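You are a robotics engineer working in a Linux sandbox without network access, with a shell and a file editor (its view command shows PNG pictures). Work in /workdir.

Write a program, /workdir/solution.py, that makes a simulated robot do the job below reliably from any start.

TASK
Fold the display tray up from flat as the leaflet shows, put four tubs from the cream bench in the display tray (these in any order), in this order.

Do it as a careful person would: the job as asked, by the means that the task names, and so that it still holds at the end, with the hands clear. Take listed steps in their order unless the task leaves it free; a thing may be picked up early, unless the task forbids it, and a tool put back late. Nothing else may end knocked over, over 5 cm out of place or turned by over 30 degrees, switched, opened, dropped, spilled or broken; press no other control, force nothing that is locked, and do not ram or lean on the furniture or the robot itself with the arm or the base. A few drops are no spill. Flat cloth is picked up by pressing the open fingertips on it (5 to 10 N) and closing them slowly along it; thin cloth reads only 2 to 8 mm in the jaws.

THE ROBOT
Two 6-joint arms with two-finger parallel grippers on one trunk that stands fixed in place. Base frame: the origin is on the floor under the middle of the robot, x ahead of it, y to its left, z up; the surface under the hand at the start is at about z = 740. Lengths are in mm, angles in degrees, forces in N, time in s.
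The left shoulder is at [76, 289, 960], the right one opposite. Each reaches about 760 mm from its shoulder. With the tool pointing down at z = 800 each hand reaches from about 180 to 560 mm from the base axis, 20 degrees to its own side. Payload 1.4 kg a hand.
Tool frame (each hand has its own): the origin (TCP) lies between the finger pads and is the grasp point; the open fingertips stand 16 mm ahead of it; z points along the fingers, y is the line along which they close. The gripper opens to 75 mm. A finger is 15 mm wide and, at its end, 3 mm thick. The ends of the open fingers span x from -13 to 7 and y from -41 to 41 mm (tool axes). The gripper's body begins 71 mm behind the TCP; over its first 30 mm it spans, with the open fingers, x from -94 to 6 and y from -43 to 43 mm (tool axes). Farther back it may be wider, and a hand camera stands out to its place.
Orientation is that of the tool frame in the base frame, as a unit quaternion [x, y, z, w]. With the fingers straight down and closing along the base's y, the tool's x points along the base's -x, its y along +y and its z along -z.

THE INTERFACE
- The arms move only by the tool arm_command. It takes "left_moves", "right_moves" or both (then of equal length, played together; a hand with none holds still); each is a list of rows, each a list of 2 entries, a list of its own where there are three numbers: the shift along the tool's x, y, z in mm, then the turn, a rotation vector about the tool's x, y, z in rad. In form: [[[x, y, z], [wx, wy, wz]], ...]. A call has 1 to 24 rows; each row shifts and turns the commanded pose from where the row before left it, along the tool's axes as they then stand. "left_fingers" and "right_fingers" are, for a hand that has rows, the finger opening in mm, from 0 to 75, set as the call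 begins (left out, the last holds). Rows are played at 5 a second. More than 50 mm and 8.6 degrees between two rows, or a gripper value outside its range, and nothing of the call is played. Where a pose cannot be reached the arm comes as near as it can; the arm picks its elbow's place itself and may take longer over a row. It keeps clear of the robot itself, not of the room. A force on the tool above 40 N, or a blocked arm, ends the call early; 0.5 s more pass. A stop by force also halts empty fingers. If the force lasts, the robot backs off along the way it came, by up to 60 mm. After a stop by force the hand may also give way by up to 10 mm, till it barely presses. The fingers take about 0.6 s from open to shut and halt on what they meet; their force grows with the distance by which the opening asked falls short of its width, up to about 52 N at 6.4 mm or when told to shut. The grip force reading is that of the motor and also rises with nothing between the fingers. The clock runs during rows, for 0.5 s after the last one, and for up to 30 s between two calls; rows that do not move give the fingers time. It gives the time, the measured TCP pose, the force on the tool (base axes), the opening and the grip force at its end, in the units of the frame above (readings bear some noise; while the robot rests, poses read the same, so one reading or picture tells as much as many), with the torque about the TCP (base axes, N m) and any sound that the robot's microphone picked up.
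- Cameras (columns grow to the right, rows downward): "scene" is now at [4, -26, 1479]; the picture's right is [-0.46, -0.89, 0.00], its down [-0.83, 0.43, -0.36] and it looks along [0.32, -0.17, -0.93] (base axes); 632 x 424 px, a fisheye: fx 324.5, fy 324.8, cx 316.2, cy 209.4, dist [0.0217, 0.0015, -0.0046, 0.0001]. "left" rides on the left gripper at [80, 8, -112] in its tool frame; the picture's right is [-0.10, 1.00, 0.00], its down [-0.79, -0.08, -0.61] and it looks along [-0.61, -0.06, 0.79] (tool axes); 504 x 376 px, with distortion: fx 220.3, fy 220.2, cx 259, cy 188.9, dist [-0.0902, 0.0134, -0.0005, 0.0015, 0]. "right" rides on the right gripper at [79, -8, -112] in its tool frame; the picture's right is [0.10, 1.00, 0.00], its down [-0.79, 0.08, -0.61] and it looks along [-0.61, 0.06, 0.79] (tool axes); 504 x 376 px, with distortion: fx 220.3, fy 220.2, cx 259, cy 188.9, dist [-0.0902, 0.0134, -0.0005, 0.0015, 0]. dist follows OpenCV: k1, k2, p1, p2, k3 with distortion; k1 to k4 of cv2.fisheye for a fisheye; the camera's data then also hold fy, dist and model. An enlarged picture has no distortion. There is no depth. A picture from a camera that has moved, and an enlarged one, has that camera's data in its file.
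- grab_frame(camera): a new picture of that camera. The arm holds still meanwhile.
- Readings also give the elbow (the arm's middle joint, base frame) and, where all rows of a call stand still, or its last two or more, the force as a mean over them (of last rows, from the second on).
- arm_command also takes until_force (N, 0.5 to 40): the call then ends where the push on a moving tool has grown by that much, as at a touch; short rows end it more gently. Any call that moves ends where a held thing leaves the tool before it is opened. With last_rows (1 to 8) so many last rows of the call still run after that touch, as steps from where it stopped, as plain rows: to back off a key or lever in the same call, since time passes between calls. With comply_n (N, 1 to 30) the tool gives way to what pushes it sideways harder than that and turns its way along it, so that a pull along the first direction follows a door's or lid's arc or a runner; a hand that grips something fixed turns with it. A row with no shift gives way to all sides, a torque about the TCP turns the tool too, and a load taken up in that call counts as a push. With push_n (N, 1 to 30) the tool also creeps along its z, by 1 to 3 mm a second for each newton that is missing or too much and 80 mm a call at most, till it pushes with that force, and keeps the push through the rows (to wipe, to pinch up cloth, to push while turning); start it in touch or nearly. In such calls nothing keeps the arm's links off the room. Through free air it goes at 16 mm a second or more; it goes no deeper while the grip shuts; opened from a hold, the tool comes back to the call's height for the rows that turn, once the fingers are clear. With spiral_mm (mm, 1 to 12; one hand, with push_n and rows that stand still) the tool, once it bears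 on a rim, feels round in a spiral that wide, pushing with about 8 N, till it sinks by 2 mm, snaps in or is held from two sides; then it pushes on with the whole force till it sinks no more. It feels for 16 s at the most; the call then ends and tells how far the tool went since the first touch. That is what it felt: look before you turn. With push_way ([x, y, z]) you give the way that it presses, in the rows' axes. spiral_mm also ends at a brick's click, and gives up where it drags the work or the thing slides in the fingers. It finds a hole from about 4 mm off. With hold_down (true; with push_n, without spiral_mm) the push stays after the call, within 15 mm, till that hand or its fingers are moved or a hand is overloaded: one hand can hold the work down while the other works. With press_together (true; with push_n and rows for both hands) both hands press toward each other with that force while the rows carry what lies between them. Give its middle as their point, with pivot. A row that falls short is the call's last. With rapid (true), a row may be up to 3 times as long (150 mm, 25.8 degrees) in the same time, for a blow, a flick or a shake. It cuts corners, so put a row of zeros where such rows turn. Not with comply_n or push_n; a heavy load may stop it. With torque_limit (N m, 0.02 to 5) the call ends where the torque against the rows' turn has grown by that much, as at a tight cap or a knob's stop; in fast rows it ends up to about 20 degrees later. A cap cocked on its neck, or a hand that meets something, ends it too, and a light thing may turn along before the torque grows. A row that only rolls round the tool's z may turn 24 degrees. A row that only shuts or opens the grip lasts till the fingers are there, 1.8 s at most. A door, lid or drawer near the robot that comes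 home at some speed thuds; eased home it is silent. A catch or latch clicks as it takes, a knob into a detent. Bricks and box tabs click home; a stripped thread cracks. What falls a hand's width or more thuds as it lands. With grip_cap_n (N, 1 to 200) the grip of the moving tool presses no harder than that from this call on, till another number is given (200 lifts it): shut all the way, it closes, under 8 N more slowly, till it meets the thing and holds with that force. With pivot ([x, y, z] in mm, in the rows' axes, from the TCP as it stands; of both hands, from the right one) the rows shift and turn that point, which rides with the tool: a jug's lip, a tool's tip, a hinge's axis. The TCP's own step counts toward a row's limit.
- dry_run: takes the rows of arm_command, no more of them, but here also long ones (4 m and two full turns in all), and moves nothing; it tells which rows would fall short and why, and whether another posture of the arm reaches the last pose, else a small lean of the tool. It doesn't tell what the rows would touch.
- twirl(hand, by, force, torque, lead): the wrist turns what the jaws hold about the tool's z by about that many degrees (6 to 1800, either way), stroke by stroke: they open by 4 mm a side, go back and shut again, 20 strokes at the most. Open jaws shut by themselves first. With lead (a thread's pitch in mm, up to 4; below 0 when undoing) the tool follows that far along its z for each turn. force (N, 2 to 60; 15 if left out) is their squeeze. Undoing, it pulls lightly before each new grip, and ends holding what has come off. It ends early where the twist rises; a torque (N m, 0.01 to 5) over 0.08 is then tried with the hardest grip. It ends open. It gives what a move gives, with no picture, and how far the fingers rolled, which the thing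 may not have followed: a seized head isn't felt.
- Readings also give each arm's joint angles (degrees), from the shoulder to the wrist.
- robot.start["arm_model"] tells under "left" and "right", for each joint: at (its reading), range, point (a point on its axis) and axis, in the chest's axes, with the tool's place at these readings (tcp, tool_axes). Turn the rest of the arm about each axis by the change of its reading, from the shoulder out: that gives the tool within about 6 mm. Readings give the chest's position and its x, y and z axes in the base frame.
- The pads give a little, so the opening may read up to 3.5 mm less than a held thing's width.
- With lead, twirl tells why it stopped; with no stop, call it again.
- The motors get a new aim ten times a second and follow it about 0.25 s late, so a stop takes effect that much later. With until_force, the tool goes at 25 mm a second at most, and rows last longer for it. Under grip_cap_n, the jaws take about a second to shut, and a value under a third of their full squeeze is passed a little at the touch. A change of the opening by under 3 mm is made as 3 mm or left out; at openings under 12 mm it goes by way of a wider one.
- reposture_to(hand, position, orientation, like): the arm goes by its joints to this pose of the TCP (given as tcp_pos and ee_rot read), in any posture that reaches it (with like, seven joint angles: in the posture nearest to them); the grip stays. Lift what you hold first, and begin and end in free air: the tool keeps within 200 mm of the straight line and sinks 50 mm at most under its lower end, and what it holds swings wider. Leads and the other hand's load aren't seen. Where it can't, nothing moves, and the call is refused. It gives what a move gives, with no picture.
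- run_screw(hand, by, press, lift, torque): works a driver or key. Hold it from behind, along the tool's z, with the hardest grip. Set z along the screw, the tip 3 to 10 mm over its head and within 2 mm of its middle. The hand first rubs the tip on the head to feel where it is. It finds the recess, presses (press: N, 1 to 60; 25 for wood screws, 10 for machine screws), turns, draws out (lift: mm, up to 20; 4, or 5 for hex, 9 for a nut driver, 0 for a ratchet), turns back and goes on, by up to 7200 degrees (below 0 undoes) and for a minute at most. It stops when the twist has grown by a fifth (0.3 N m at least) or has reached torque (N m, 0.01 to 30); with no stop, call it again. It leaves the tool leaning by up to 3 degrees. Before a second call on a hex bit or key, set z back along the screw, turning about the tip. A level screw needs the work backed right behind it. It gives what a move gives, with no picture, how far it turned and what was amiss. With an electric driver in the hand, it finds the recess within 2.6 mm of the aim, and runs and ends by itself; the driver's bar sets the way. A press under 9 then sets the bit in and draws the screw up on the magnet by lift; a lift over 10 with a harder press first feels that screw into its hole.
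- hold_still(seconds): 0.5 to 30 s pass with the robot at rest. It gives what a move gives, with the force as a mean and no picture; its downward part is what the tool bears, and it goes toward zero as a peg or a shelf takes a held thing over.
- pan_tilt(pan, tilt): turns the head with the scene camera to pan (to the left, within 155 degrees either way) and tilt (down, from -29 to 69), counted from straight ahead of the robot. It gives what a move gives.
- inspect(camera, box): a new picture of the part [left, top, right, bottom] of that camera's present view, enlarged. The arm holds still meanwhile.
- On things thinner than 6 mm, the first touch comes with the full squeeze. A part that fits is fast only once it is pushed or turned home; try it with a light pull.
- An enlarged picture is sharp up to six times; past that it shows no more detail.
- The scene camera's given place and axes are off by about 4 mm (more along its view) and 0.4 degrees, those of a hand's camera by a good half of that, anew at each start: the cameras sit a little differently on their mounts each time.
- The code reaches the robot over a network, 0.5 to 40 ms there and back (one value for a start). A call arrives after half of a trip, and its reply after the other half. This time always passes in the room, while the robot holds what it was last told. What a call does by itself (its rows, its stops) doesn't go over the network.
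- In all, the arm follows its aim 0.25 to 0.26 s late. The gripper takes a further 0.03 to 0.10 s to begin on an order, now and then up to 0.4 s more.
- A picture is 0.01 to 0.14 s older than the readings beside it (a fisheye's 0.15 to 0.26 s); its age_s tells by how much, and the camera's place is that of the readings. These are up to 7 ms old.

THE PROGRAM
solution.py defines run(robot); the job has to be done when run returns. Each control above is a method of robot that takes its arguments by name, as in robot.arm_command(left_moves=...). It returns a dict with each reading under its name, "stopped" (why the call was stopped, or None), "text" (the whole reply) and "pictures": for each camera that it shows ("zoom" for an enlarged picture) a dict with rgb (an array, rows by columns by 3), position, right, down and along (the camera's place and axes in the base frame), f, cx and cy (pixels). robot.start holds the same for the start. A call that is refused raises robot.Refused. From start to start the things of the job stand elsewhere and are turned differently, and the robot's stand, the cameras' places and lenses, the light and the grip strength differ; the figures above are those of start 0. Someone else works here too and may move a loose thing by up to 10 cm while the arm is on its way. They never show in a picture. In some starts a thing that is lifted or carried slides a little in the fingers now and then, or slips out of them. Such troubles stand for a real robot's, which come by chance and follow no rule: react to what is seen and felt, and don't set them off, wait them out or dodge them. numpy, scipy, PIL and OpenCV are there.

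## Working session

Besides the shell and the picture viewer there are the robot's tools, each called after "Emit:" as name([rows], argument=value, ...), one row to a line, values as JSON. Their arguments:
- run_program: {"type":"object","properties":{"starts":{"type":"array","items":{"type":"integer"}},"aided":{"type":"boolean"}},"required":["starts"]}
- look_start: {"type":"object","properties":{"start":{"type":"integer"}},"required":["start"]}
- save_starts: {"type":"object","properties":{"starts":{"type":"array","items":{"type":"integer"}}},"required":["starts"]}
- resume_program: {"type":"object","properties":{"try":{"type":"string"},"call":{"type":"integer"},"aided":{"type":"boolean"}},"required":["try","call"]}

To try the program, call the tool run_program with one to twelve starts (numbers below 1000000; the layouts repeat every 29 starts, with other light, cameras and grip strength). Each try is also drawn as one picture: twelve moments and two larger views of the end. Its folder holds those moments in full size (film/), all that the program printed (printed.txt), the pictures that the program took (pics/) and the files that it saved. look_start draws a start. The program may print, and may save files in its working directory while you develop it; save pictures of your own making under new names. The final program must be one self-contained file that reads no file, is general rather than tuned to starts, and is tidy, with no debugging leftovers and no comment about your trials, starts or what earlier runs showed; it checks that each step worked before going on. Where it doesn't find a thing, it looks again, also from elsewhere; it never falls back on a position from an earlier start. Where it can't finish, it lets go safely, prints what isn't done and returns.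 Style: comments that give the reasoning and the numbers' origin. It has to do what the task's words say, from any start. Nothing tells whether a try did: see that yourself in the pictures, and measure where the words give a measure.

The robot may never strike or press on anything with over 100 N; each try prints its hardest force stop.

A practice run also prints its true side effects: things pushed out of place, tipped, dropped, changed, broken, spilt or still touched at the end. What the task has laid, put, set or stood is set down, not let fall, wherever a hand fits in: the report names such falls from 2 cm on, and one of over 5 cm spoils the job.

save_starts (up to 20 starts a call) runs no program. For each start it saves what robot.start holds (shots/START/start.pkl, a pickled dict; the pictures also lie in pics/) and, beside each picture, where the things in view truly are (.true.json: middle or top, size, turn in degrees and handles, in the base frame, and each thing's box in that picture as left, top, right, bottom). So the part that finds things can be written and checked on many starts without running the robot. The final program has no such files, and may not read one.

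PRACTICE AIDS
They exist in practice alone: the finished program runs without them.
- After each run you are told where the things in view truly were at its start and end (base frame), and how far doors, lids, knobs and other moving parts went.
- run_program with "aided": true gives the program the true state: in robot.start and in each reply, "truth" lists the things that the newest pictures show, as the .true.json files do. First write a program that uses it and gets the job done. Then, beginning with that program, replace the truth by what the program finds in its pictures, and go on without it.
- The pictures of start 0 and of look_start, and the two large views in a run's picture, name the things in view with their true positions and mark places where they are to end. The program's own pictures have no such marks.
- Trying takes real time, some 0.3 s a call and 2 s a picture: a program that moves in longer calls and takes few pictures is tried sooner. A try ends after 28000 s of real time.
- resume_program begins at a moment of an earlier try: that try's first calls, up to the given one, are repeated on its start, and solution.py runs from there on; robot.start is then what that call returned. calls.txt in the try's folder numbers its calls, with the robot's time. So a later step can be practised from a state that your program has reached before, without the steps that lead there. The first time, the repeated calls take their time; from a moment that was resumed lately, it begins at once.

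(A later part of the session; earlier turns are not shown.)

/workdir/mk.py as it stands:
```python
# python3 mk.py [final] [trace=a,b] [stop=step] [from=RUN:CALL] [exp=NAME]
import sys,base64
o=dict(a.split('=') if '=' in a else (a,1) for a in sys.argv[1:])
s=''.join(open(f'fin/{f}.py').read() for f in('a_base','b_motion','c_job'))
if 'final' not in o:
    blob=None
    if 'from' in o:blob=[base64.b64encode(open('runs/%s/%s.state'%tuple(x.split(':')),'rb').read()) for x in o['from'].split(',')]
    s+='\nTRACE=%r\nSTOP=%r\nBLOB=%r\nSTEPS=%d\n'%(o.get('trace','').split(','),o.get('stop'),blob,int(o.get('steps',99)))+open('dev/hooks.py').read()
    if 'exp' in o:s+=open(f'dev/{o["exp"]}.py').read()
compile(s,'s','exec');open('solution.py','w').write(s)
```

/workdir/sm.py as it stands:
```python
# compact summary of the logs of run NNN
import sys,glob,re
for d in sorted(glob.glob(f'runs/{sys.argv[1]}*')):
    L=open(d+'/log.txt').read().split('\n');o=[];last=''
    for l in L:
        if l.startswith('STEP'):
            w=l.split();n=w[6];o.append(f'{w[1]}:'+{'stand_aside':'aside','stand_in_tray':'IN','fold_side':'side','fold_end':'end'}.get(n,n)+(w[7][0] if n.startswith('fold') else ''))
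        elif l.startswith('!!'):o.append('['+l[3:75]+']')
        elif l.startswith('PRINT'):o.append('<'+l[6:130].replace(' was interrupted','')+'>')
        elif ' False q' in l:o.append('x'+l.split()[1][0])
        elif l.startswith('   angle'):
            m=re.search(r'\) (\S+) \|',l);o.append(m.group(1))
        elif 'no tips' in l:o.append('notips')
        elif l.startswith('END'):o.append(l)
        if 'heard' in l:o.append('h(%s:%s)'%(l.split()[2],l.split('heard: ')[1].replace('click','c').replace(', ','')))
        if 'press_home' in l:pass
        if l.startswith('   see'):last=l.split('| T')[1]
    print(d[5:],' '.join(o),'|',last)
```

Emit:
run_program(starts=[80023,90028,90057,90086,90115,90024,90053,90082,90004])

```text
start 80023: the program ran to its end; ended at 623 s after 381 calls; force stops 0; side effects: none; picture: runs/114_start80023/film.png
truly, at the start (base frame, mm): display tray middle [518.0, 43.0, 741.0], turned 71.0 degrees; tub middle [495.0, -245.0, 780.0], turned -111.0 degrees; display tray inside top [514.0, 44.0, 743.0], turned 71.0 degrees; tub middle [591.0, -223.0, 780.0], turned -115.0 degrees; tub middle [418.0, 356.0, 780.0], turned -115.0 degrees; tub middle [535.0, 342.0, 780.0], turned -84.0 degrees; display tray left back ear middle [380.0, -39.0, 741.0], turned to 0.0 degrees (shut 90.0, open 0.0); display tray left inner wall middle [465.0, -115.0, 741.0], turned to 0.0 degrees (shut 90.0, open 0.0); display tray left wall top middle [473.0, -90.0, 741.0], turned to 0.0 degrees (shut 90.0, open 0.0); display tray left outer wall middle [482.0, -64.0, 741.0], turned to 0.0 degrees (shut 90.0, open 0.0); display tray back wall middle [418.0, 76.0, 741.0], turned to 0.0 degrees (shut 90.0, open 0.0);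 display tray left front ear middle [578.0, -106.0, 741.0], turned to 0.0 degrees (shut 90.0, open 0.0); display tray front wall middle [618.0, 9.0, 741.0], turned to 0.0 degrees (shut 90.0, open 0.0); display tray right back ear middle [458.0, 191.0, 741.0], turned to 0.0 degrees (shut 90.0, open 0.0); display tray right outer wall middle [554.0, 149.0, 741.0], turned to 0.0 degrees (shut 90.0, open 0.0); display tray right wall top middle [562.0, 175.0, 741.0], turned to 0.0 degrees (shut 90.0, open 0.0)
truly, at the end (base frame, mm): display tray middle [489.0, -26.0, 741.0], turned 92.0 degrees; tub middle [518.0, -65.0, 783.0], turned -97.0 degrees; display tray inside top [485.0, -26.0, 743.0], turned 92.0 degrees; tub middle [450.0, -64.0, 783.0], turned -105.0 degrees; tub middle [519.0, 19.0, 783.0], turned -161.0 degrees; tub middle [449.0, 12.0, 783.0], turned -121.0 degrees; display tray left back ear middle [447.0, -112.0, 765.0], turned to 89.7 degrees (shut 90.0, open 0.0); display tray left wall top middle [492.0, -111.0, 789.0], turned to 94.4 degrees (shut 90.0, open 0.0); display tray left outer wall middle [492.0, -114.0, 766.0], turned to 89.4 degrees (shut 90.0, open 0.0)
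truly, parts that move: display tray left back ear turns from 90 (shut) to 0 (open) degrees: 0 at the start, -78.7 to 160 on the way, 89.7 at the end; display tray left inner wall turns from 90 (shut) to 0 (open) degrees: 0 at the start, 0 to 111.3 on the way, 84.7 at the end; display tray left wall top turns from 90 (shut) to 0 (open) degrees: 0 at the start, 0 to 99.1 on the way, 94.4 at the end; display tray left outer wall turns from 90 (shut) to 0 (open) degrees: 0 at the start, 0 to 91.8 on the way, 89.4 at the end; display tray back wall turns from 90 (shut) to 0 (open) degrees: 0 at the start, -0.1 to 161.1 on the way, 89.3 at the end; display tray left front ear turns from 90 (shut) to 0 (open) degrees: 0 at the start, -77.1 to 162.5 on the way, 89.6 at the end; display tray front wall turns from 90 (shut) to 0 (open) degrees: 0 at the start, -0.1 to 160.7 on the way, 89.4 at the end; display tray right back ear turns from 90 (shut) to 0 (open) degrees: 0 at the start, -78.7 to 161.3 on the way, 89.7 at the end
Done: the tray is folded and locked, and the four tubs stand in it.

start 90028: the program ran to its end; ended at 589 s after 363 calls; force stops 0; side effects: none; picture: runs/114_start90028/film.png
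truly, at the start (base frame, mm): display tray middle [518.0, 43.0, 741.0], turned 71.0 degrees; tub middle [495.0, -245.0, 780.0], turned -111.0 degrees; display tray inside top [514.0, 44.0, 743.0], turned 71.0 degrees; tub middle [591.0, -223.0, 780.0], turned -115.0 degrees; tub middle [418.0, 356.0, 780.0], turned -115.0 degrees; tub middle [535.0, 342.0, 780.0], turned -84.0 degrees; display tray back wall middle [418.0, 76.0, 741.0], turned to 0.0 degrees (shut 90.0, open 0.0); display tray right back ear middle [458.0, 191.0, 741.0], turned to 0.0 degrees (shut 90.0, open 0.0); display tray left back ear middle [380.0, -39.0, 741.0], turned to 0.0 degrees (shut 90.0, open 0.0); display tray right outer wall middle [554.0, 149.0, 741.0], turned to 0.0 degrees (shut 90.0, open 0.0); display tray right wall top middle [562.0, 175.0, 741.0], turned to 0.0 degrees (shut 90.0, open 0.0); display tray left outer wall middle [482.0, -64.0, 741.0], turned to 0.0 degrees (shut 90.0, open 0.0); display tray right inner wall middle [571.0, 201.0, 741.0], turned to 0.0 degrees (shut 90.0, open 0.0); display tray left wall top middle [473.0, -90.0, 741.0], turned to 0.0 degrees (shut 90.0, open 0.0); display tray left inner wall middle [465.0, -115.0, 741.0], turned to 0.0 degrees (shut 90.0, open 0.0); display tray front wall middle [618.0, 9.0, 741.0], turned to 0.0 degrees (shut 90.0, open 0.0)
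truly, at the end (base frame, mm): display tray middle [484.0, -4.0, 741.0], turned 91.0 degrees; tub middle [514.0, -41.0, 783.0], turned -96.0 degrees; display tray inside top [480.0, -4.0, 743.0], turned 91.0 degrees; tub middle [443.0, -38.0, 783.0], turned -145.0 degrees; tub middle [513.0, 41.0, 783.0], turned -170.0 degrees; tub middle [443.0, 34.0, 783.0], turned -119.0 degrees; display tray left back ear middle [441.0, -90.0, 765.0], turned to 89.7 degrees (shut 90.0, open 0.0)
truly, parts that move: display tray back wall turns from 90 (shut) to 0 (open) degrees: 0 at the start, -0.1 to 161.1 on the way, 89.4 at the end; display tray right back ear turns from 90 (shut) to 0 (open) degrees: 0 at the start, -78.5 to 159.6 on the way, 89.7 at the end; display tray left back ear turns from 90 (shut) to 0 (open) degrees: 0 at the start, -78.5 to 161.6 on the way, 89.7 at the end; display tray right outer wall turns from 90 (shut) to 0 (open) degrees: 0 at the start, 0 to 90.5 on the way, 89.4 at the end; display tray right wall top turns from 90 (shut) to 0 (open) degrees: 0 at the start, -1.1 to 99.9 on the way, 91.3 at the end; display tray left outer wall turns from 90 (shut) to 0 (open) degrees: 0 at the start, -0.1 to 92.2 on the way, 89.4 at the end; display tray right inner wall turns from 90 (shut) to 0 (open) degrees: 0 at the start, -1.5 to 110.1 on the way, 87.8 at the end; display tray left wall top turns from 90 (shut) to 0 (open) degrees: 0 at the start, 0 to 99.3 on the way, 91.3 at the end
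Done: the tray is folded and locked, and the four tubs stand in it.

start 90057: the program ran to its end; ended at 599 s after 364 calls; force stops 0; side effects: none; picture: runs/114_start90057/film.png
truly, at the start (base frame, mm): display tray middle [518.0, 43.0, 741.0], turned 71.0 degrees; tub middle [495.0, -245.0, 780.0], turned -111.0 degrees; display tray inside top [514.0, 44.0, 743.0], turned 71.0 degrees; tub middle [591.0, -223.0, 780.0], turned -115.0 degrees; tub middle [418.0, 356.0, 780.0], turned -115.0 degrees; tub middle [535.0, 342.0, 780.0], turned -84.0 degrees; display tray left inner wall middle [465.0, -115.0, 741.0], turned to 0.0 degrees (shut 90.0, open 0.0); display tray right back ear middle [458.0, 191.0, 741.0], turned to 0.0 degrees (shut 90.0, open 0.0)
truly, at the end (base frame, mm): display tray middle [483.0, -4.0, 741.0], turned 91.0 degrees; tub middle [512.0, -39.0, 783.0], turned -95.0 degrees; display tray inside top [479.0, -4.0, 743.0], turned 91.0 degrees; tub middle [443.0, -39.0, 783.0], turned -143.0 degrees; tub middle [513.0, 41.0, 783.0], turned -169.0 degrees; tub middle [444.0, 34.0, 783.0], turned -130.0 degrees; display tray left back ear middle [440.0, -89.0, 765.0], turned to 89.7 degrees (shut 90.0, open 0.0)
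truly, parts that move: display tray left inner wall turns from 90 (shut) to 0 (open) degrees: 0 at the start, 0 to 111.5 on the way, 88.4 at the end; display tray right back ear turns from 90 (shut) to 0 (open) degrees: 0 at the start, -78.7 to 159.7 on the way, 89.7 at the end; display tray left wall top turns from 90 (shut) to 0 (open) degrees: 0 at the start, 0 to 99.3 on the way, 90.7 at the end; display tray left back ear turns from 90 (shut) to 0 (open) degrees: 0 at the start, -78.7 to 160.3 on the way, 89.7 at the end; display tray left outer wall turns from 90 (shut) to 0 (open) degrees: 0 at the start, 0 to 92.1 on the way, 89.4 at the end; display tray back wall turns from 90 (shut) to 0 (open) degrees: 0 at the start, -0.1 to 161.1 on the way, 89.4 at the end; display tray left front ear turns from 90 (shut) to 0 (open) degrees: 0 at the start, -77.2 to 160.2 on the way, 89.6 at the end; display tray front wall turns from 90 (shut) to 0 (open) degrees: 0 at the start, -0.1 to 160.7 on the way, 89.4 at the end
Done: the tray is folded and locked, and the four tubs stand in it.

start 90086: the program ran to its end; ended at 555 s after 343 calls; force stops 0; side effects: none; picture: runs/114_start90086/film.png
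truly, at the start (base frame, mm): display tray middle [518.0, 43.0, 741.0], turned 71.0 degrees; tub middle [495.0, -245.0, 780.0], turned -111.0 degrees; display tray inside top [514.0, 44.0, 743.0], turned 71.0 degrees; tub middle [591.0, -223.0, 780.0], turned -115.0 degrees; tub middle [418.0, 356.0, 780.0], turned -115.0 degrees; tub middle [535.0, 342.0, 780.0], turned -84.0 degrees; display tray left back ear middle [380.0, -39.0, 741.0], turned to 0.0 degrees (shut 90.0, open 0.0); display tray back wall middle [418.0, 76.0, 741.0], turned to 0.0 degrees (shut 90.0, open 0.0); display tray right back ear middle [458.0, 191.0, 741.0], turned to 0.0 degrees (shut 90.0, open 0.0); display tray left inner wall middle [465.0, -115.0, 741.0], turned to 0.0 degrees (shut 90.0, open 0.0); display tray left wall top middle [473.0, -90.0, 741.0], turned to 0.0 degrees (shut 90.0, open 0.0); display tray left outer wall middle [482.0, -64.0, 741.0], turned to 0.0 degrees (shut 90.0, open 0.0); display tray right outer wall middle [554.0, 149.0, 741.0], turned to 0.0 degrees (shut 90.0, open 0.0); display tray right wall top middle [562.0, 175.0, 741.0], turned to 0.0 degrees (shut 90.0, open 0.0); display tray right inner wall middle [571.0, 201.0, 741.0], turned to 0.0 degrees (shut 90.0, open 0.0); display tray left front ear middle [578.0, -106.0, 741.0], turned to 0.0 degrees (shut 90.0, open 0.0)
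truly, at the end (base frame, mm): display tray middle [483.0, -2.0, 741.0], turned 91.0 degrees; tub middle [514.0, -40.0, 783.0], turned -94.0 degrees; display tray inside top [479.0, -2.0, 743.0], turned 91.0 degrees; tub middle [445.0, -40.0, 783.0], turned -143.0 degrees; tub middle [515.0, 40.0, 783.0], turned -170.0 degrees; tub middle [444.0, 37.0, 783.0], turned -129.0 degrees; display tray left back ear middle [438.0, -87.0, 765.0], turned to 89.7 degrees (shut 90.0, open 0.0)
truly, parts that move: display tray left back ear turns from 90 (shut) to 0 (open) degrees: 0 at the start, -78.4 to 160.8 on the way, 89.7 at the end; display tray back wall turns from 90 (shut) to 0 (open) degrees: 0 at the start, -0.1 to 161.1 on the way, 89.4 at the end; display tray right back ear turns from 90 (shut) to 0 (open) degrees: 0 at the start, -78.4 to 163.9 on the way, 89.7 at the end; display tray left inner wall turns from 90 (shut) to 0 (open) degrees: 0 at the start, 0 to 110.7 on the way, 87.6 at the end; display tray left wall top turns from 90 (shut) to 0 (open) degrees: 0 at the start, 0 to 99.5 on the way, 91.6 at the end; display tray left outer wall turns from 90 (shut) to 0 (open) degrees: 0 at the start, 0 to 92.2 on the way, 89.4 at the end; display tray right outer wall turns from 90 (shut) to 0 (open) degrees: 0 at the start, 0 to 90.5 on the way, 89.4 at the end; display tray right wall top turns from 90 (shut) to 0 (open) degrees: 0 at the start, 0 to 99.9 on the way, 93.4 at the end
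Done: the tray is folded and locked, and the four tubs stand in it.

start 90115: the program ran to its end; ended at 610 s after 382 calls; force stops 0; side effects: none; picture: runs/114_start90115/film.png
truly, at the start (base frame, mm): display tray middle [518.0, 43.0, 741.0], turned 71.0 degrees; tub middle [495.0, -245.0, 780.0], turned -111.0 degrees; display tray inside top [514.0, 44.0, 743.0], turned 71.0 degrees; tub middle [591.0, -223.0, 780.0], turned -115.0 degrees; tub middle [418.0, 356.0, 780.0], turned -115.0 degrees; tub middle [535.0, 342.0, 780.0], turned -84.0 degrees; display tray left back ear middle [380.0, -39.0, 741.0], turned to 0.0 degrees (shut 90.0, open 0.0); display tray right back ear middle [458.0, 191.0, 741.0], turned to 0.0 degrees (shut 90.0, open 0.0); display tray back wall middle [418.0, 76.0, 741.0], turned to 0.0 degrees (shut 90.0, open 0.0); display tray left inner wall middle [465.0, -115.0, 741.0], turned to 0.0 degrees (shut 90.0, open 0.0); display tray left wall top middle [473.0, -90.0, 741.0], turned to 0.0 degrees (shut 90.0, open 0.0); display tray left outer wall middle [482.0, -64.0, 741.0], turned to 0.0 degrees (shut 90.0, open 0.0); display tray right outer wall middle [554.0, 149.0, 741.0], turned to 0.0 degrees (shut 90.0, open 0.0); display tray right wall top middle [562.0, 175.0, 741.0], turned to 0.0 degrees (shut 90.0, open 0.0); display tray right inner wall middle [571.0, 201.0, 741.0], turned to 0.0 degrees (shut 90.0, open 0.0); display tray left front ear middle [578.0, -106.0, 741.0], turned to 0.0 degrees (shut 90.0, open 0.0)
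truly, at the end (base frame, mm): display tray middle [483.0, -23.0, 741.0], turned 91.0 degrees; tub middle [511.0, -61.0, 783.0], turned -90.0 degrees; display tray inside top [479.0, -23.0, 743.0], turned 91.0 degrees; tub middle [446.0, -59.0, 783.0], turned -116.0 degrees; tub middle [512.0, 17.0, 783.0], turned -174.0 degrees; tub middle [440.0, 18.0, 783.0], turned -68.0 degrees; display tray left back ear middle [440.0, -109.0, 765.0], turned to 89.7 degrees (shut 90.0, open 0.0); display tray left wall top middle [485.0, -108.0, 789.0], turned to 91.9 degrees (shut 90.0, open 0.0); display tray left outer wall middle [485.0, -111.0, 766.0], turned to 89.4 degrees (shut 90.0, open 0.0)
truly, parts that move: display tray left back ear turns from 90 (shut) to 0 (open) degrees: 0 at the start, -78.2 to 159.9 on the way, 89.7 at the end; display tray right back ear turns from 90 (shut) to 0 (open) degrees: 0 at the start, -78.2 to 161.8 on the way, 89.7 at the end; display tray back wall turns from 90 (shut) to 0 (open) degrees: 0 at the start, -0.1 to 161 on the way, 89.4 at the end; display tray left inner wall turns from 90 (shut) to 0 (open) degrees: 0 at the start, 0 to 111.1 on the way, 87.2 at the end; display tray left wall top turns from 90 (shut) to 0 (open) degrees: 0 at the start, 0 to 99.2 on the way, 91.9 at the end; display tray left outer wall turns from 90 (shut) to 0 (open) degrees: 0 at the start, 0 to 92.1 on the way, 89.4 at the end; display tray right outer wall turns from 90 (shut) to 0 (open) degrees: 0 at the start, 0 to 90.5 on the way, 89.4 at the end; display tray right wall top turns from 90 (shut) to 0 (open) degrees: 0 at the start, -0.1 to 99.8 on the way, 93.2 at the end
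stand_in_tray was interrupted: stopped in row 15 (left hand): the held thing left the tool; the commanded pose is now the measured one
Done: the tray is folded and locked, and the four tubs stand in it.

start 90024: the program ran to its end; ended at 581 s after 375 calls; force stops 0; side effects: none; picture: runs/114_start90024/film.png
truly, at the start (base frame, mm): display tray middle [368.0, -29.0, 741.0], turned -99.0 degrees; tub middle [289.0, -279.0, 780.0], turned -121.0 degrees; display tray inside top [371.0, -30.0, 743.0], turned -99.0 degrees; tub middle [495.0, -346.0, 780.0], turned -50.0 degrees; tub middle [410.0, 278.0, 780.0], turned -86.0 degrees; tub middle [298.0, 280.0, 780.0], turned -54.0 degrees; display tray left front ear middle [283.0, 107.0, 741.0], turned to 0.0 degrees (shut 90.0, open 0.0); display tray right outer wall middle [350.0, -140.0, 741.0], turned to 0.0 degrees (shut 90.0, open 0.0); display tray right wall top middle [346.0, -167.0, 741.0], turned to 0.0 degrees (shut 90.0, open 0.0); display tray right front ear middle [246.0, -133.0, 741.0], turned to 0.0 degrees (shut 90.0, open 0.0); display tray right inner wall middle [342.0, -194.0, 741.0], turned to 0.0 degrees (shut 90.0, open 0.0); display tray left wall top middle [389.0, 109.0, 741.0], turned to 0.0 degrees (shut 90.0, open 0.0); display tray left inner wall middle [393.0, 136.0, 741.0], turned to 0.0 degrees (shut 90.0, open 0.0); display tray left outer wall middle [385.0, 82.0, 741.0], turned to 0.0 degrees (shut 90.0, open 0.0); display tray front wall middle [263.0, -13.0, 741.0], turned to 0.0 degrees (shut 90.0, open 0.0); display tray right back ear middle [452.0, -165.0, 741.0], turned to 0.0 degrees (shut 90.0, open 0.0)
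truly, at the end (base frame, mm): display tray middle [441.0, 75.0, 741.0], turned 90.0 degrees; tub middle [404.0, 33.0, 783.0], turned -144.0 degrees; display tray inside top [437.0, 75.0, 743.0], turned 90.0 degrees; tub middle [473.0, 106.0, 783.0], turned -106.0 degrees; tub middle [403.0, 107.0, 783.0], turned -50.0 degrees; tub middle [472.0, 34.0, 783.0], turned 35.0 degrees; display tray right back ear middle [396.0, 160.0, 765.0], turned to 89.7 degrees (shut 90.0, open 0.0); display tray right wall top middle [441.0, 160.0, 789.0], turned to 91.5 degrees (shut 90.0, open 0.0); display tray right outer wall middle [441.0, 163.0, 766.0], turned to 89.4 degrees (shut 90.0, open 0.0); display tray right inner wall middle [441.0, 156.0, 766.0], turned to 87.7 degrees (shut 90.0, open 0.0); display tray back wall middle [360.0, 75.0, 766.0], turned to 89.3 degrees (shut 90.0, open 0.0)
truly, parts that move: display tray left front ear turns from 90 (shut) to 0 (open) degrees: 0 at the start, -78.5 to 162.1 on the way, 89.6 at the end; display tray right outer wall turns from 90 (shut) to 0 (open) degrees: 0 at the start, 0 to 90.5 on the way, 89.4 at the end; display tray right wall top turns from 90 (shut) to 0 (open) degrees: 0 at the start, 0 to 99.9 on the way, 91.5 at the end; display tray right front ear turns from 90 (shut) to 0 (open) degrees: 0 at the start, -78.5 to 161.7 on the way, 89.7 at the end; display tray right inner wall turns from 90 (shut) to 0 (open) degrees: 0 at the start, 0 to 109.8 on the way, 87.7 at the end; display tray left wall top turns from 90 (shut) to 0 (open) degrees: 0 at the start, -0.2 to 99.1 on the way, 92.4 at the end; display tray left inner wall turns from 90 (shut) to 0 (open) degrees: 0 at the start, -1.6 to 111.2 on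 the way, 86.8 at the end; display tray left outer wall turns from 90 (shut) to 0 (open) degrees: 0 at the start, -0.6 to 91.9 on the way, 89.4 at the end
Done: the tray is folded and locked, and the four tubs stand in it.

start 90053: the program ran to its end; ended at 622 s after 401 calls; force stops 0; side effects: none; picture: runs/114_start90053/film.png
truly, at the start (base frame, mm): display tray middle [368.0, -29.0, 741.0], turned -99.0 degrees; tub middle [289.0, -279.0, 780.0], turned -121.0 degrees; display tray inside top [371.0, -30.0, 743.0], turned -99.0 degrees; tub middle [495.0, -346.0, 780.0], turned -50.0 degrees; tub middle [410.0, 278.0, 780.0], turned -86.0 degrees; tub middle [298.0, 280.0, 780.0], turned -54.0 degrees; display tray left front ear middle [283.0, 107.0, 741.0], turned to 0.0 degrees (shut 90.0, open 0.0); display tray right inner wall middle [342.0, -194.0, 741.0], turned to 0.0 degrees (shut 90.0, open 0.0); display tray right wall top middle [346.0, -167.0, 741.0], turned to 0.0 degrees (shut 90.0, open 0.0); display tray right front ear middle [246.0, -133.0, 741.0], turned to 0.0 degrees (shut 90.0, open 0.0); display tray right outer wall middle [350.0, -140.0, 741.0], turned to 0.0 degrees (shut 90.0, open 0.0); display tray front wall middle [263.0, -13.0, 741.0], turned to 0.0 degrees (shut 90.0, open 0.0); display tray left outer wall middle [385.0, 82.0, 741.0], turned to 0.0 degrees (shut 90.0, open 0.0); display tray left wall top middle [389.0, 109.0, 741.0], turned to 0.0 degrees (shut 90.0, open 0.0); display tray left inner wall middle [393.0, 136.0, 741.0], turned to 0.0 degrees (shut 90.0, open 0.0); display tray right back ear middle [452.0, -165.0, 741.0], turned to 0.0 degrees (shut 90.0, open 0.0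)
truly, at the end (base frame, mm): display tray middle [438.0, 82.0, 741.0], turned 88.0 degrees; tub middle [401.0, 48.0, 783.0], turned -55.0 degrees; display tray inside top [434.0, 82.0, 743.0], turned 88.0 degrees; tub middle [470.0, 112.0, 783.0], turned -106.0 degrees; tub middle [401.0, 114.0, 783.0], turned -52.0 degrees; tub middle [468.0, 40.0, 783.0], turned 36.0 degrees; display tray right back ear middle [395.0, 168.0, 765.0], turned to 89.7 degrees (shut 90.0, open 0.0); display tray right wall top middle [441.0, 167.0, 789.0], turned to 93.6 degrees (shut 90.0, open 0.0); display tray right outer wall middle [441.0, 171.0, 766.0], turned to 89.4 degrees (shut 90.0, open 0.0); display tray right inner wall middle [440.0, 163.0, 765.0], turned to 85.6 degrees (shut 90.0, open 0.0); display tray back wall middle [356.0, 84.0, 766.0], turned to 89.3 degrees (shut 90.0, open 0.0)
truly, parts that move: display tray left front ear turns from 90 (shut) to 0 (open) degrees: 0 at the start, -78.4 to 163 on the way, 89.6 at the end; display tray right inner wall turns from 90 (shut) to 0 (open) degrees: 0 at the start, 0 to 112 on the way, 85.6 at the end; display tray right wall top turns from 90 (shut) to 0 (open) degrees: 0 at the start, 0 to 99.9 on the way, 93.6 at the end; display tray right front ear turns from 90 (shut) to 0 (open) degrees: 0 at the start, -78.4 to 161.2 on the way, 89.7 at the end; display tray right outer wall turns from 90 (shut) to 0 (open) degrees: 0 at the start, 0 to 90.5 on the way, 89.4 at the end; display tray front wall turns from 90 (shut) to 0 (open) degrees: 0 at the start, -0.1 to 161 on the way, 89.3 at the end; display tray left outer wall turns from 90 (shut) to 0 (open) degrees: 0 at the start, -1.2 to 92.8 on the way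, 89.4 at the end; display tray left wall top turns from 90 (shut) to 0 (open) degrees: 0 at the start, -0.7 to 99.3 on the way, 91.7 at the end
fold_end was interrupted: the end wall did not close over the ears
Done: the tray is folded and locked, and the four tubs stand in it.

start 90082: the program ran to its end; ended at 592 s after 381 calls; force stops 0; side effects: none; picture: runs/114_start90082/film.png
truly, at the start (base frame, mm): display tray middle [368.0, -29.0, 741.0], turned -99.0 degrees; tub middle [289.0, -279.0, 780.0], turned -121.0 degrees; display tray inside top [371.0, -30.0, 743.0], turned -99.0 degrees; tub middle [495.0, -346.0, 780.0], turned -50.0 degrees; tub middle [410.0, 278.0, 780.0], turned -86.0 degrees; tub middle [298.0, 280.0, 780.0], turned -54.0 degrees; display tray right outer wall middle [350.0, -140.0, 741.0], turned to 0.0 degrees (shut 90.0, open 0.0); display tray right wall top middle [346.0, -167.0, 741.0], turned to 0.0 degrees (shut 90.0, open 0.0); display tray right front ear middle [246.0, -133.0, 741.0], turned to 0.0 degrees (shut 90.0, open 0.0); display tray right inner wall middle [342.0, -194.0, 741.0], turned to 0.0 degrees (shut 90.0, open 0.0); display tray left front ear middle [283.0, 107.0, 741.0], turned to 0.0 degrees (shut 90.0, open 0.0); display tray front wall middle [263.0, -13.0, 741.0], turned to 0.0 degrees (shut 90.0, open 0.0); display tray right back ear middle [452.0, -165.0, 741.0], turned to 0.0 degrees (shut 90.0, open 0.0); display tray left outer wall middle [385.0, 82.0, 741.0], turned to 0.0 degrees (shut 90.0, open 0.0); display tray left wall top middle [389.0, 109.0, 741.0], turned to 0.0 degrees (shut 90.0, open 0.0); display tray left inner wall middle [393.0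, 136.0, 741.0], turned to 0.0 degrees (shut 90.0, open 0.0)
truly, at the end (base frame, mm): display tray middle [444.0, 76.0, 741.0], turned 90.0 degrees; tub middle [406.0, 34.0, 783.0], turned -123.0 degrees; display tray inside top [440.0, 76.0, 743.0], turned 90.0 degrees; tub middle [473.0, 109.0, 783.0], turned -106.0 degrees; tub middle [405.0, 112.0, 783.0], turned -57.0 degrees; tub middle [473.0, 29.0, 783.0], turned 36.0 degrees; display tray right back ear middle [399.0, 162.0, 765.0], turned to 89.7 degrees (shut 90.0, open 0.0); display tray right wall top middle [444.0, 161.0, 789.0], turned to 90.8 degrees (shut 90.0, open 0.0); display tray right outer wall middle [444.0, 165.0, 766.0], turned to 89.4 degrees (shut 90.0, open 0.0); display tray right inner wall middle [444.0, 158.0, 766.0], turned to 88.4 degrees (shut 90.0, open 0.0); display tray back wall middle [362.0, 77.0, 766.0], turned to 89.3 degrees (shut 90.0, open 0.0)
truly, parts that move: display tray right outer wall turns from 90 (shut) to 0 (open) degrees: 0 at the start, 0 to 90.5 on the way, 89.4 at the end; display tray right wall top turns from 90 (shut) to 0 (open) degrees: 0 at the start, 0 to 99.9 on the way, 90.8 at the end; display tray right front ear turns from 90 (shut) to 0 (open) degrees: 0 at the start, -78.3 to 161 on the way, 89.7 at the end; display tray right inner wall turns from 90 (shut) to 0 (open) degrees: 0 at the start, 0 to 109.9 on the way, 88.4 at the end; display tray left front ear turns from 90 (shut) to 0 (open) degrees: 0 at the start, -78.3 to 166.2 on the way, 89.6 at the end; display tray front wall turns from 90 (shut) to 0 (open) degrees: 0 at the start, -0.1 to 161 on the way, 89.3 at the end; display tray right back ear turns from 90 (shut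) to 0 (open) degrees: 0 at the start, -71.7 to 159.6 on the way, 89.7 at the end; display tray left outer wall turns from 90 (shut) to 0 (open) degrees: 0 at the start, -0.7 to 93.6 on the way, 89.4 at the end
Done: the tray is folded and locked, and the four tubs stand in it.

start 90004: the program ran to its end; ended at 628 s after 385 calls; force stops 1, the hardest at 40 N; side effects: none; picture: runs/114_start90004/film.png
truly, at the start (base frame, mm): display tray middle [516.0, 101.0, 741.0], turned 123.0 degrees; tub middle [523.0, -199.0, 780.0], turned -52.0 degrees; display tray inside top [512.0, 99.0, 743.0], turned 123.0 degrees; tub middle [625.0, -159.0, 780.0], turned -12.0 degrees; tub middle [301.0, 40.0, 780.0], turned -56.0 degrees; tub middle [362.0, 317.0, 780.0], turned -43.0 degrees; display tray right back ear middle [362.0, 146.0, 741.0], turned to 0.0 degrees (shut 90.0, open 0.0); display tray right wall top middle [439.0, 218.0, 741.0], turned to 0.0 degrees (shut 90.0, open 0.0); display tray right inner wall middle [425.0, 241.0, 741.0], turned to 0.0 degrees (shut 90.0, open 0.0); display tray right outer wall middle [454.0, 195.0, 741.0], turned to 0.0 degrees (shut 90.0, open 0.0); display tray back wall middle [427.0, 43.0, 741.0], turned to 0.0 degrees (shut 90.0, open 0.0); display tray right front ear middle [537.0, 260.0, 741.0], turned to 0.0 degrees (shut 90.0, open 0.0); display tray left back ear middle [495.0, -58.0, 741.0], turned to 0.0 degrees (shut 90.0, open 0.0); display tray front wall middle [604.0, 159.0, 741.0], turned to 0.0 degrees (shut 90.0, open 0.0); display tray left outer wall middle [577.0, 7.0, 741.0], turned to 0.0 degrees (shut 90.0, open 0.0); display tray left wall top middle [592.0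, -16.0, 741.0], turned to 0.0 degrees (shut 90.0, open 0.0)
truly, at the end (base frame, mm): display tray middle [480.0, 20.0, 741.0], turned -90.0 degrees; tub middle [444.0, 60.0, 783.0], turned 6.0 degrees; display tray inside top [484.0, 20.0, 743.0], turned -90.0 degrees; tub middle [508.0, 60.0, 783.0], turned -75.0 degrees; tub middle [509.0, -22.0, 783.0], turned 46.0 degrees; tub middle [434.0, -23.0, 783.0], turned -27.0 degrees; display tray left front ear middle [434.0, 105.0, 765.0], turned to 89.7 degrees (shut 90.0, open 0.0); display tray left wall top middle [479.0, 105.0, 789.0], turned to 92.7 degrees (shut 90.0, open 0.0)
truly, parts that move: display tray right back ear turns from 90 (shut) to 0 (open) degrees: 0 at the start, -78.6 to 159.5 on the way, 89.7 at the end; display tray right wall top turns from 90 (shut) to 0 (open) degrees: 0 at the start, 0 to 99.3 on the way, 92 at the end; display tray right inner wall turns from 90 (shut) to 0 (open) degrees: 0 at the start, 0 to 110 on the way, 87.1 at the end; display tray right outer wall turns from 90 (shut) to 0 (open) degrees: 0 at the start, 0 to 92.1 on the way, 89.4 at the end; display tray back wall turns from 90 (shut) to 0 (open) degrees: 0 at the start, -0.1 to 161.1 on the way, 89.4 at the end; display tray right front ear turns from 90 (shut) to 0 (open) degrees: 0 at the start, -78.4 to 160.2 on the way, 89.7 at the end; display tray left back ear turns from 90 (shut) to 0 (open) degrees: 0 at the start, -78.6 to 160.9 on the way, 89.7 at the end; display tray front wall turns from 90 (shut) to 0 (open) degrees: 0 at the start, -0.1 to 161.1 on the way, 89.4 at the end
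fold_end was interrupted: stopped in row 3 (left hand): the force on the tool passed its limit at 40 N (the readings are from after the stop); the commanded pose is now the measured one
Done: the tray is folded and locked, and the four tubs stand in it.
```

```bash
cd /workdir && ls && python3 st.py 114 | tail -30 && python3 sm.py 114 | tail -80
```

```text
astray.py
bodyS.pkl
cal.py
cal2.py
cal24.pkl
cal27.pkl
calfit.pkl
cl.py
cl2.py
col.py
col2.py
col3.py
dev
drift.py
dryD.pkl
e1.py
ed.py
ends.sh
ends2.py
ends_112.png
fin
fin_062
fin_069
fin_077
fin_082
fin_088
fin_091
fin_093
fin_095
fin_103
fin_104
fin_110
fin_112
gain.py
gain2.py
gain3.py
geo.py
h1.py
l1.py
l2.py
l3.py
last.sh
lock.py
log.txt
m.png
m2.png
mk.py
mk.sh
mock.py
o.png
p1.py
pics
q1.py
q2.py
q3.py
q4.py
q5.py
q5b.py
r1.py
r2.py
r3.py
runs
shots
sites.py
sm.py
solution.py
solution_final_103.py
solution_final_104.py
solution_final_112.py
st.py
start0
summ.py
t.png
t.py
t1.py
t10.py
t11.py
t12.py
t13.py
t2.py
t3.py
t4.py
t5.py
t6.py
t7.py
t8.py
t9.py
tips.py
v.png
 x 400 440 n 6 first ok 1.00 later ok [] ang pct [22. 22. 23. 23.]
 x 470 520 n 12 first ok 1.00 later ok [] ang pct [21. 22. 23. 24.]
fold_end 28
 x 400 440 n 8 first ok 0.67 later ok [1, 1] ang pct [ 0.  4. 17. 18.]
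 x 470 520 n 20 first ok 0.58 later ok [0, 1, 0, 1, 0, 1, 1, 1] ang pct [ 2.  4. 16. 18.]
failed side strokes
114_start80023 r 0 479.9 -1.0 25.0 4.4 11.0 91.3 5.8 9.0 36.7
114_start80023 l 0 483.1 -1.0 25.0 4.9 13.0 93.1 5.8 15.0 37.1
114_start90004 r 0 479.7 -1.0 24.0 3.9 10.0 92.2 4.8 12.0 39.8
114_start90004 l 0 482.8 -1.0 21.0 4.0 13.0 92.6 4.9 14.0 39.6
114_start90028 r 0 482.6 -1.0 24.0 3.9 13.0 91.1 4.9 12.0 39.0
114_start90028 l 0 486.8 -1.0 20.0 4.2 13.0 93.3 5.0 14.0 40.5
114_start90057 r 0 483.6 -1.0 23.0 4.1 11.0 90.7 4.9 9.0 39.4
114_start90057 l 0 485.9 -1.0 23.0 4.6 12.0 93.0 5.8 10.0 39.5
114_start90086 r 0 481.8 -1.0 21.0 3.3 11.0 90.5 4.2 13.0 40.3
114_start90086 l 0 484.8 -1.0 22.0 4.1 14.0 94.0 5.3 15.0 39.1
114_start90115 r 0 480.7 -1.0 23.0 3.4 9.0 92.2 4.1 11.0 38.9
114_start90115 l 0 483.5 -1.0 23.0 4.9 11.0 92.9 5.9 14.0 38.1
ok mean [466.1  -1.   22.8   3.7  10.9  92.6   4.7  11.7  38. ] sd [23.8  0.   1.3  1.4  2.7  1.1  1.4  2.4  1.7]
ends: x lean ang z1 Fz U z2 Fu e
 ok  [461.6  -0.8  18.4   4.6  11.9 155.2   5.1  10.7  13.1] [20.2  0.4  1.5  1.3  2.1  1.8  1.4  1.   1.8]
 bad [ 4.679e+02 -8.000e-01  1.900e+00  4.500e+00  1.250e+01  1.553e+02
  5.100e+00  9.900e+00  3.000e-01] [18.2  0.4  1.5  1.2  3.3  1.   1.2  1.2  1. ]
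 lean -9 2 28 0.64
 lean 2 5 0 nan
 lean 5 20 0 nan
  l 0 9 0.44;  l 1 5 0.4;  l 2 3 1.0;  r 0 9 0.78;  r 1 2 1.0;  r 2 0 nan;
 side lean -9 2 18 1.0
 side lean 2 5 0 nan
 side lean 5 20 0 nan
114_start80023 7:calibrate notips 39:aside 51:aside 63:drag 75:drag 87:drag 96:drag 105:sider 86 88 84 149:sidel 85 88 78 193:swivel 204:endr h(tuck:cc) 256:endl h(tuck:cc) 324:IN 338:IN 353:IN 367:IN 381:None <Done: the tray is folded and locked, and the four tubs stand in it.> END t 623 real 935 |  
114_start90004 7:calibrate 38:aside 50:aside [put_down stopped in row 2 (left hand): the force on the tool changed by ] 65:aside 77:aside [put_down stopped in row 2 (right hand): the force on the tool changed by] 92:drag xs 105:drag 115:sider 86 86 80 159:sidel 84 88 78 202:swivel 213:endr [tuck stopped in row 3 (left hand): the force on the tool passed its limi] <fold_end: stopped in row 3 (left hand): the force on the tool passed its limit at 40 N (the readings are fro> 249:endr h(tuck:cc) 284:endl h(tuck:cc) 329:IN 343:IN 357:IN 371:IN 385:None <Done: the tray is folded and locked, and the four tubs stand in it.> END t 627 real 960 |  
114_start90024 7:calibrate 38:aside 50:aside [put_down stopped in row 2 (left hand): the force on the tool changed by ] 65:aside [put_down stopped in row 2 (left hand): the force on the tool changed by ] 83:drag 95:drag 107:drag 117:sider 84 86 80 161:sidel 90 86 80 205:swivel 216:endr h(tuck:cc) 268:endl h(tuck:cc) 319:IN 333:IN 347:IN 361:IN 375:None <Done: the tray is folded and locked, and the four tubs stand in it.> END t 581 real 924 |  
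114_start90028 7:calibrate 38:aside 50:aside 62:drag 74:drag 86:drag 95:sider 86 85 82 139:sidel 85 90 78 182:swivel 193:endr h(tuck:cc) 245:endl h(tuck:cc) 306:IN 320:IN 335:IN 349:IN 363:None <Done: the tray is folded and locked, and the four tubs stand in it.> END t 589 real 921 |  
114_start90053 7:calibrate 38:aside [put_down stopped in row 2 (right hand): the force on the tool changed by] 53:aside [put_down stopped in row 2 (left hand): the force on the tool changed by ] 68:aside 83:drag 95:drag 107:drag 117:sider 84 84 79 161:sidel 90 86 81 205:swivel 216:endr h(tuck:cc) 268:endl <fold_end: the end wall did not close over the ears> 301:endl h(tuck:cc) 342:IN 356:IN 370:IN 384:IN [put_down stopped in row 7 (right hand): the force on the tool changed by] 401:None <Done: the tray is folded and locked, and the four tubs stand in it.> END t 622 real 954 |  
114_start90057 7:calibrate 38:aside 50:aside 62:drag 74:drag 86:drag 95:sider 86 87 83 139:sidel 85 86 80 183:swivel 194:endr h(tuck:cc) 246:endl h(tuck:cc) 307:IN 321:IN 336:IN 350:IN 364:None <Done: the tray is folded and locked, and the four tubs stand in it.> END t 598 real 924 |  
114_start90082 7:calibrate 38:aside 50:aside 62:aside [put_down stopped in row 2 (left hand): the force on the tool changed by ] 77:drag 89:drag 101:drag 111:sider 84 82 80 155:sidel 88 86 80 199:swivel 210:endr h(tuck:cc) 268:endl h(tuck:cc) 321:IN 335:IN xs 350:IN 364:IN 381:None <Done: the tray is folded and locked, and the four tubs stand in it.> END t 592 real 915 |  
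114_start90086 7:calibrate 38:aside 50:aside 62:drag 74:drag 86:sider 86 87 84 130:sidel 84 86 81 173:swivel 184:endr h(tuck:cc) 228:endl h(tuck:cc) 280:IN [put_down stopped in row 7 (right hand): the force on the tool changed by] 297:IN 312:IN 326:IN [put_down stopped in row 7 (right hand): the force on the tool changed by] 343:None <Done: the tray is folded and locked, and the four tubs stand in it.> END t 555 real 835 |  
114_start90115 7:calibrate 38:aside 53:aside 65:drag 77:drag 89:sider 86 86 83 133:sidel 84 87 80 176:swivel 187:endr h(tuck:cc) 239:endl h(tuck:cc) 291:IN 305:IN [put_down stopped in row 7 (left hand): the force on the tool changed by ] 323:IN [transfer stopped in row 15 (left hand): the held thing left the tool; th] <stand_in_tray: stopped in row 15 (left hand): the held thing left the tool; the commanded pose is now the me> 337:right_tub 351:IN 365:IN [put_down stopped in row 7 (left hand): the force on the tool changed by ] 382:None <Done: the tray is folded and locked, and the four tubs stand in it.> END t 610 real 947 |  /workdir/st.py:31: RuntimeWarning: Mean of empty slice.
  s=(R[:,1]>=lo)&(R[:,1]<hi);print(' lean',lo,hi,s.sum(),ok[s].mean().round(2))
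numpy/_core/_methods.py:144: RuntimeWarning: invalid value encountered in scalar divide
  ret = ret.dtype.type(ret / rcount)
numpy/_core/fromnumeric.py:3860: RuntimeWarning: Mean of empty slice.
  return _methods._mean(a, axis=axis, dtype=dtype,
/workdir/st.py:37: RuntimeWarning: Mean of empty slice.
  s=(R[:,1]>=lo)&(R[:,1]<hi);print(' side lean',lo,hi,s.sum(),(R[s,2]>16.5).mean().round(2))
```

```bash
cd /workdir && cp -r fin fin_115 && python3 mk.py final && cp solution.py solution_final_115.py && awk 'length>110' solution.py | wc -l && wc -l solution.py && python3 -m pyflakes solution.py 2>&1 | head; diff solution_final_112.py solution.py; grep -n -i -E "open\(|pickle|debug|trial|truth|start [0-9]|TODO" solution.py | head
```

```text
0
2364 solution.py
python3.13: No module named pyflakes
1913c1913
<             return side.aim(place, 5, force=force, offset=30)
---
>             return side.aim(np.add(place, (0, along, 0)), 5, -side.stretch, force, offset=30)
1914a1915,1919
>         # A fingertip that leans back for reach tends to lose the edge. So this hand stays upright,
>         # and moves toward the robot along the edge till the end of its stroke is in easy reach.
>         for along in range(0, -41, -5):
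>             if hands.nimble(hand, finger([crease, 0, CARD] + length * toward(56), -press * toward(56))):
>                 break
```

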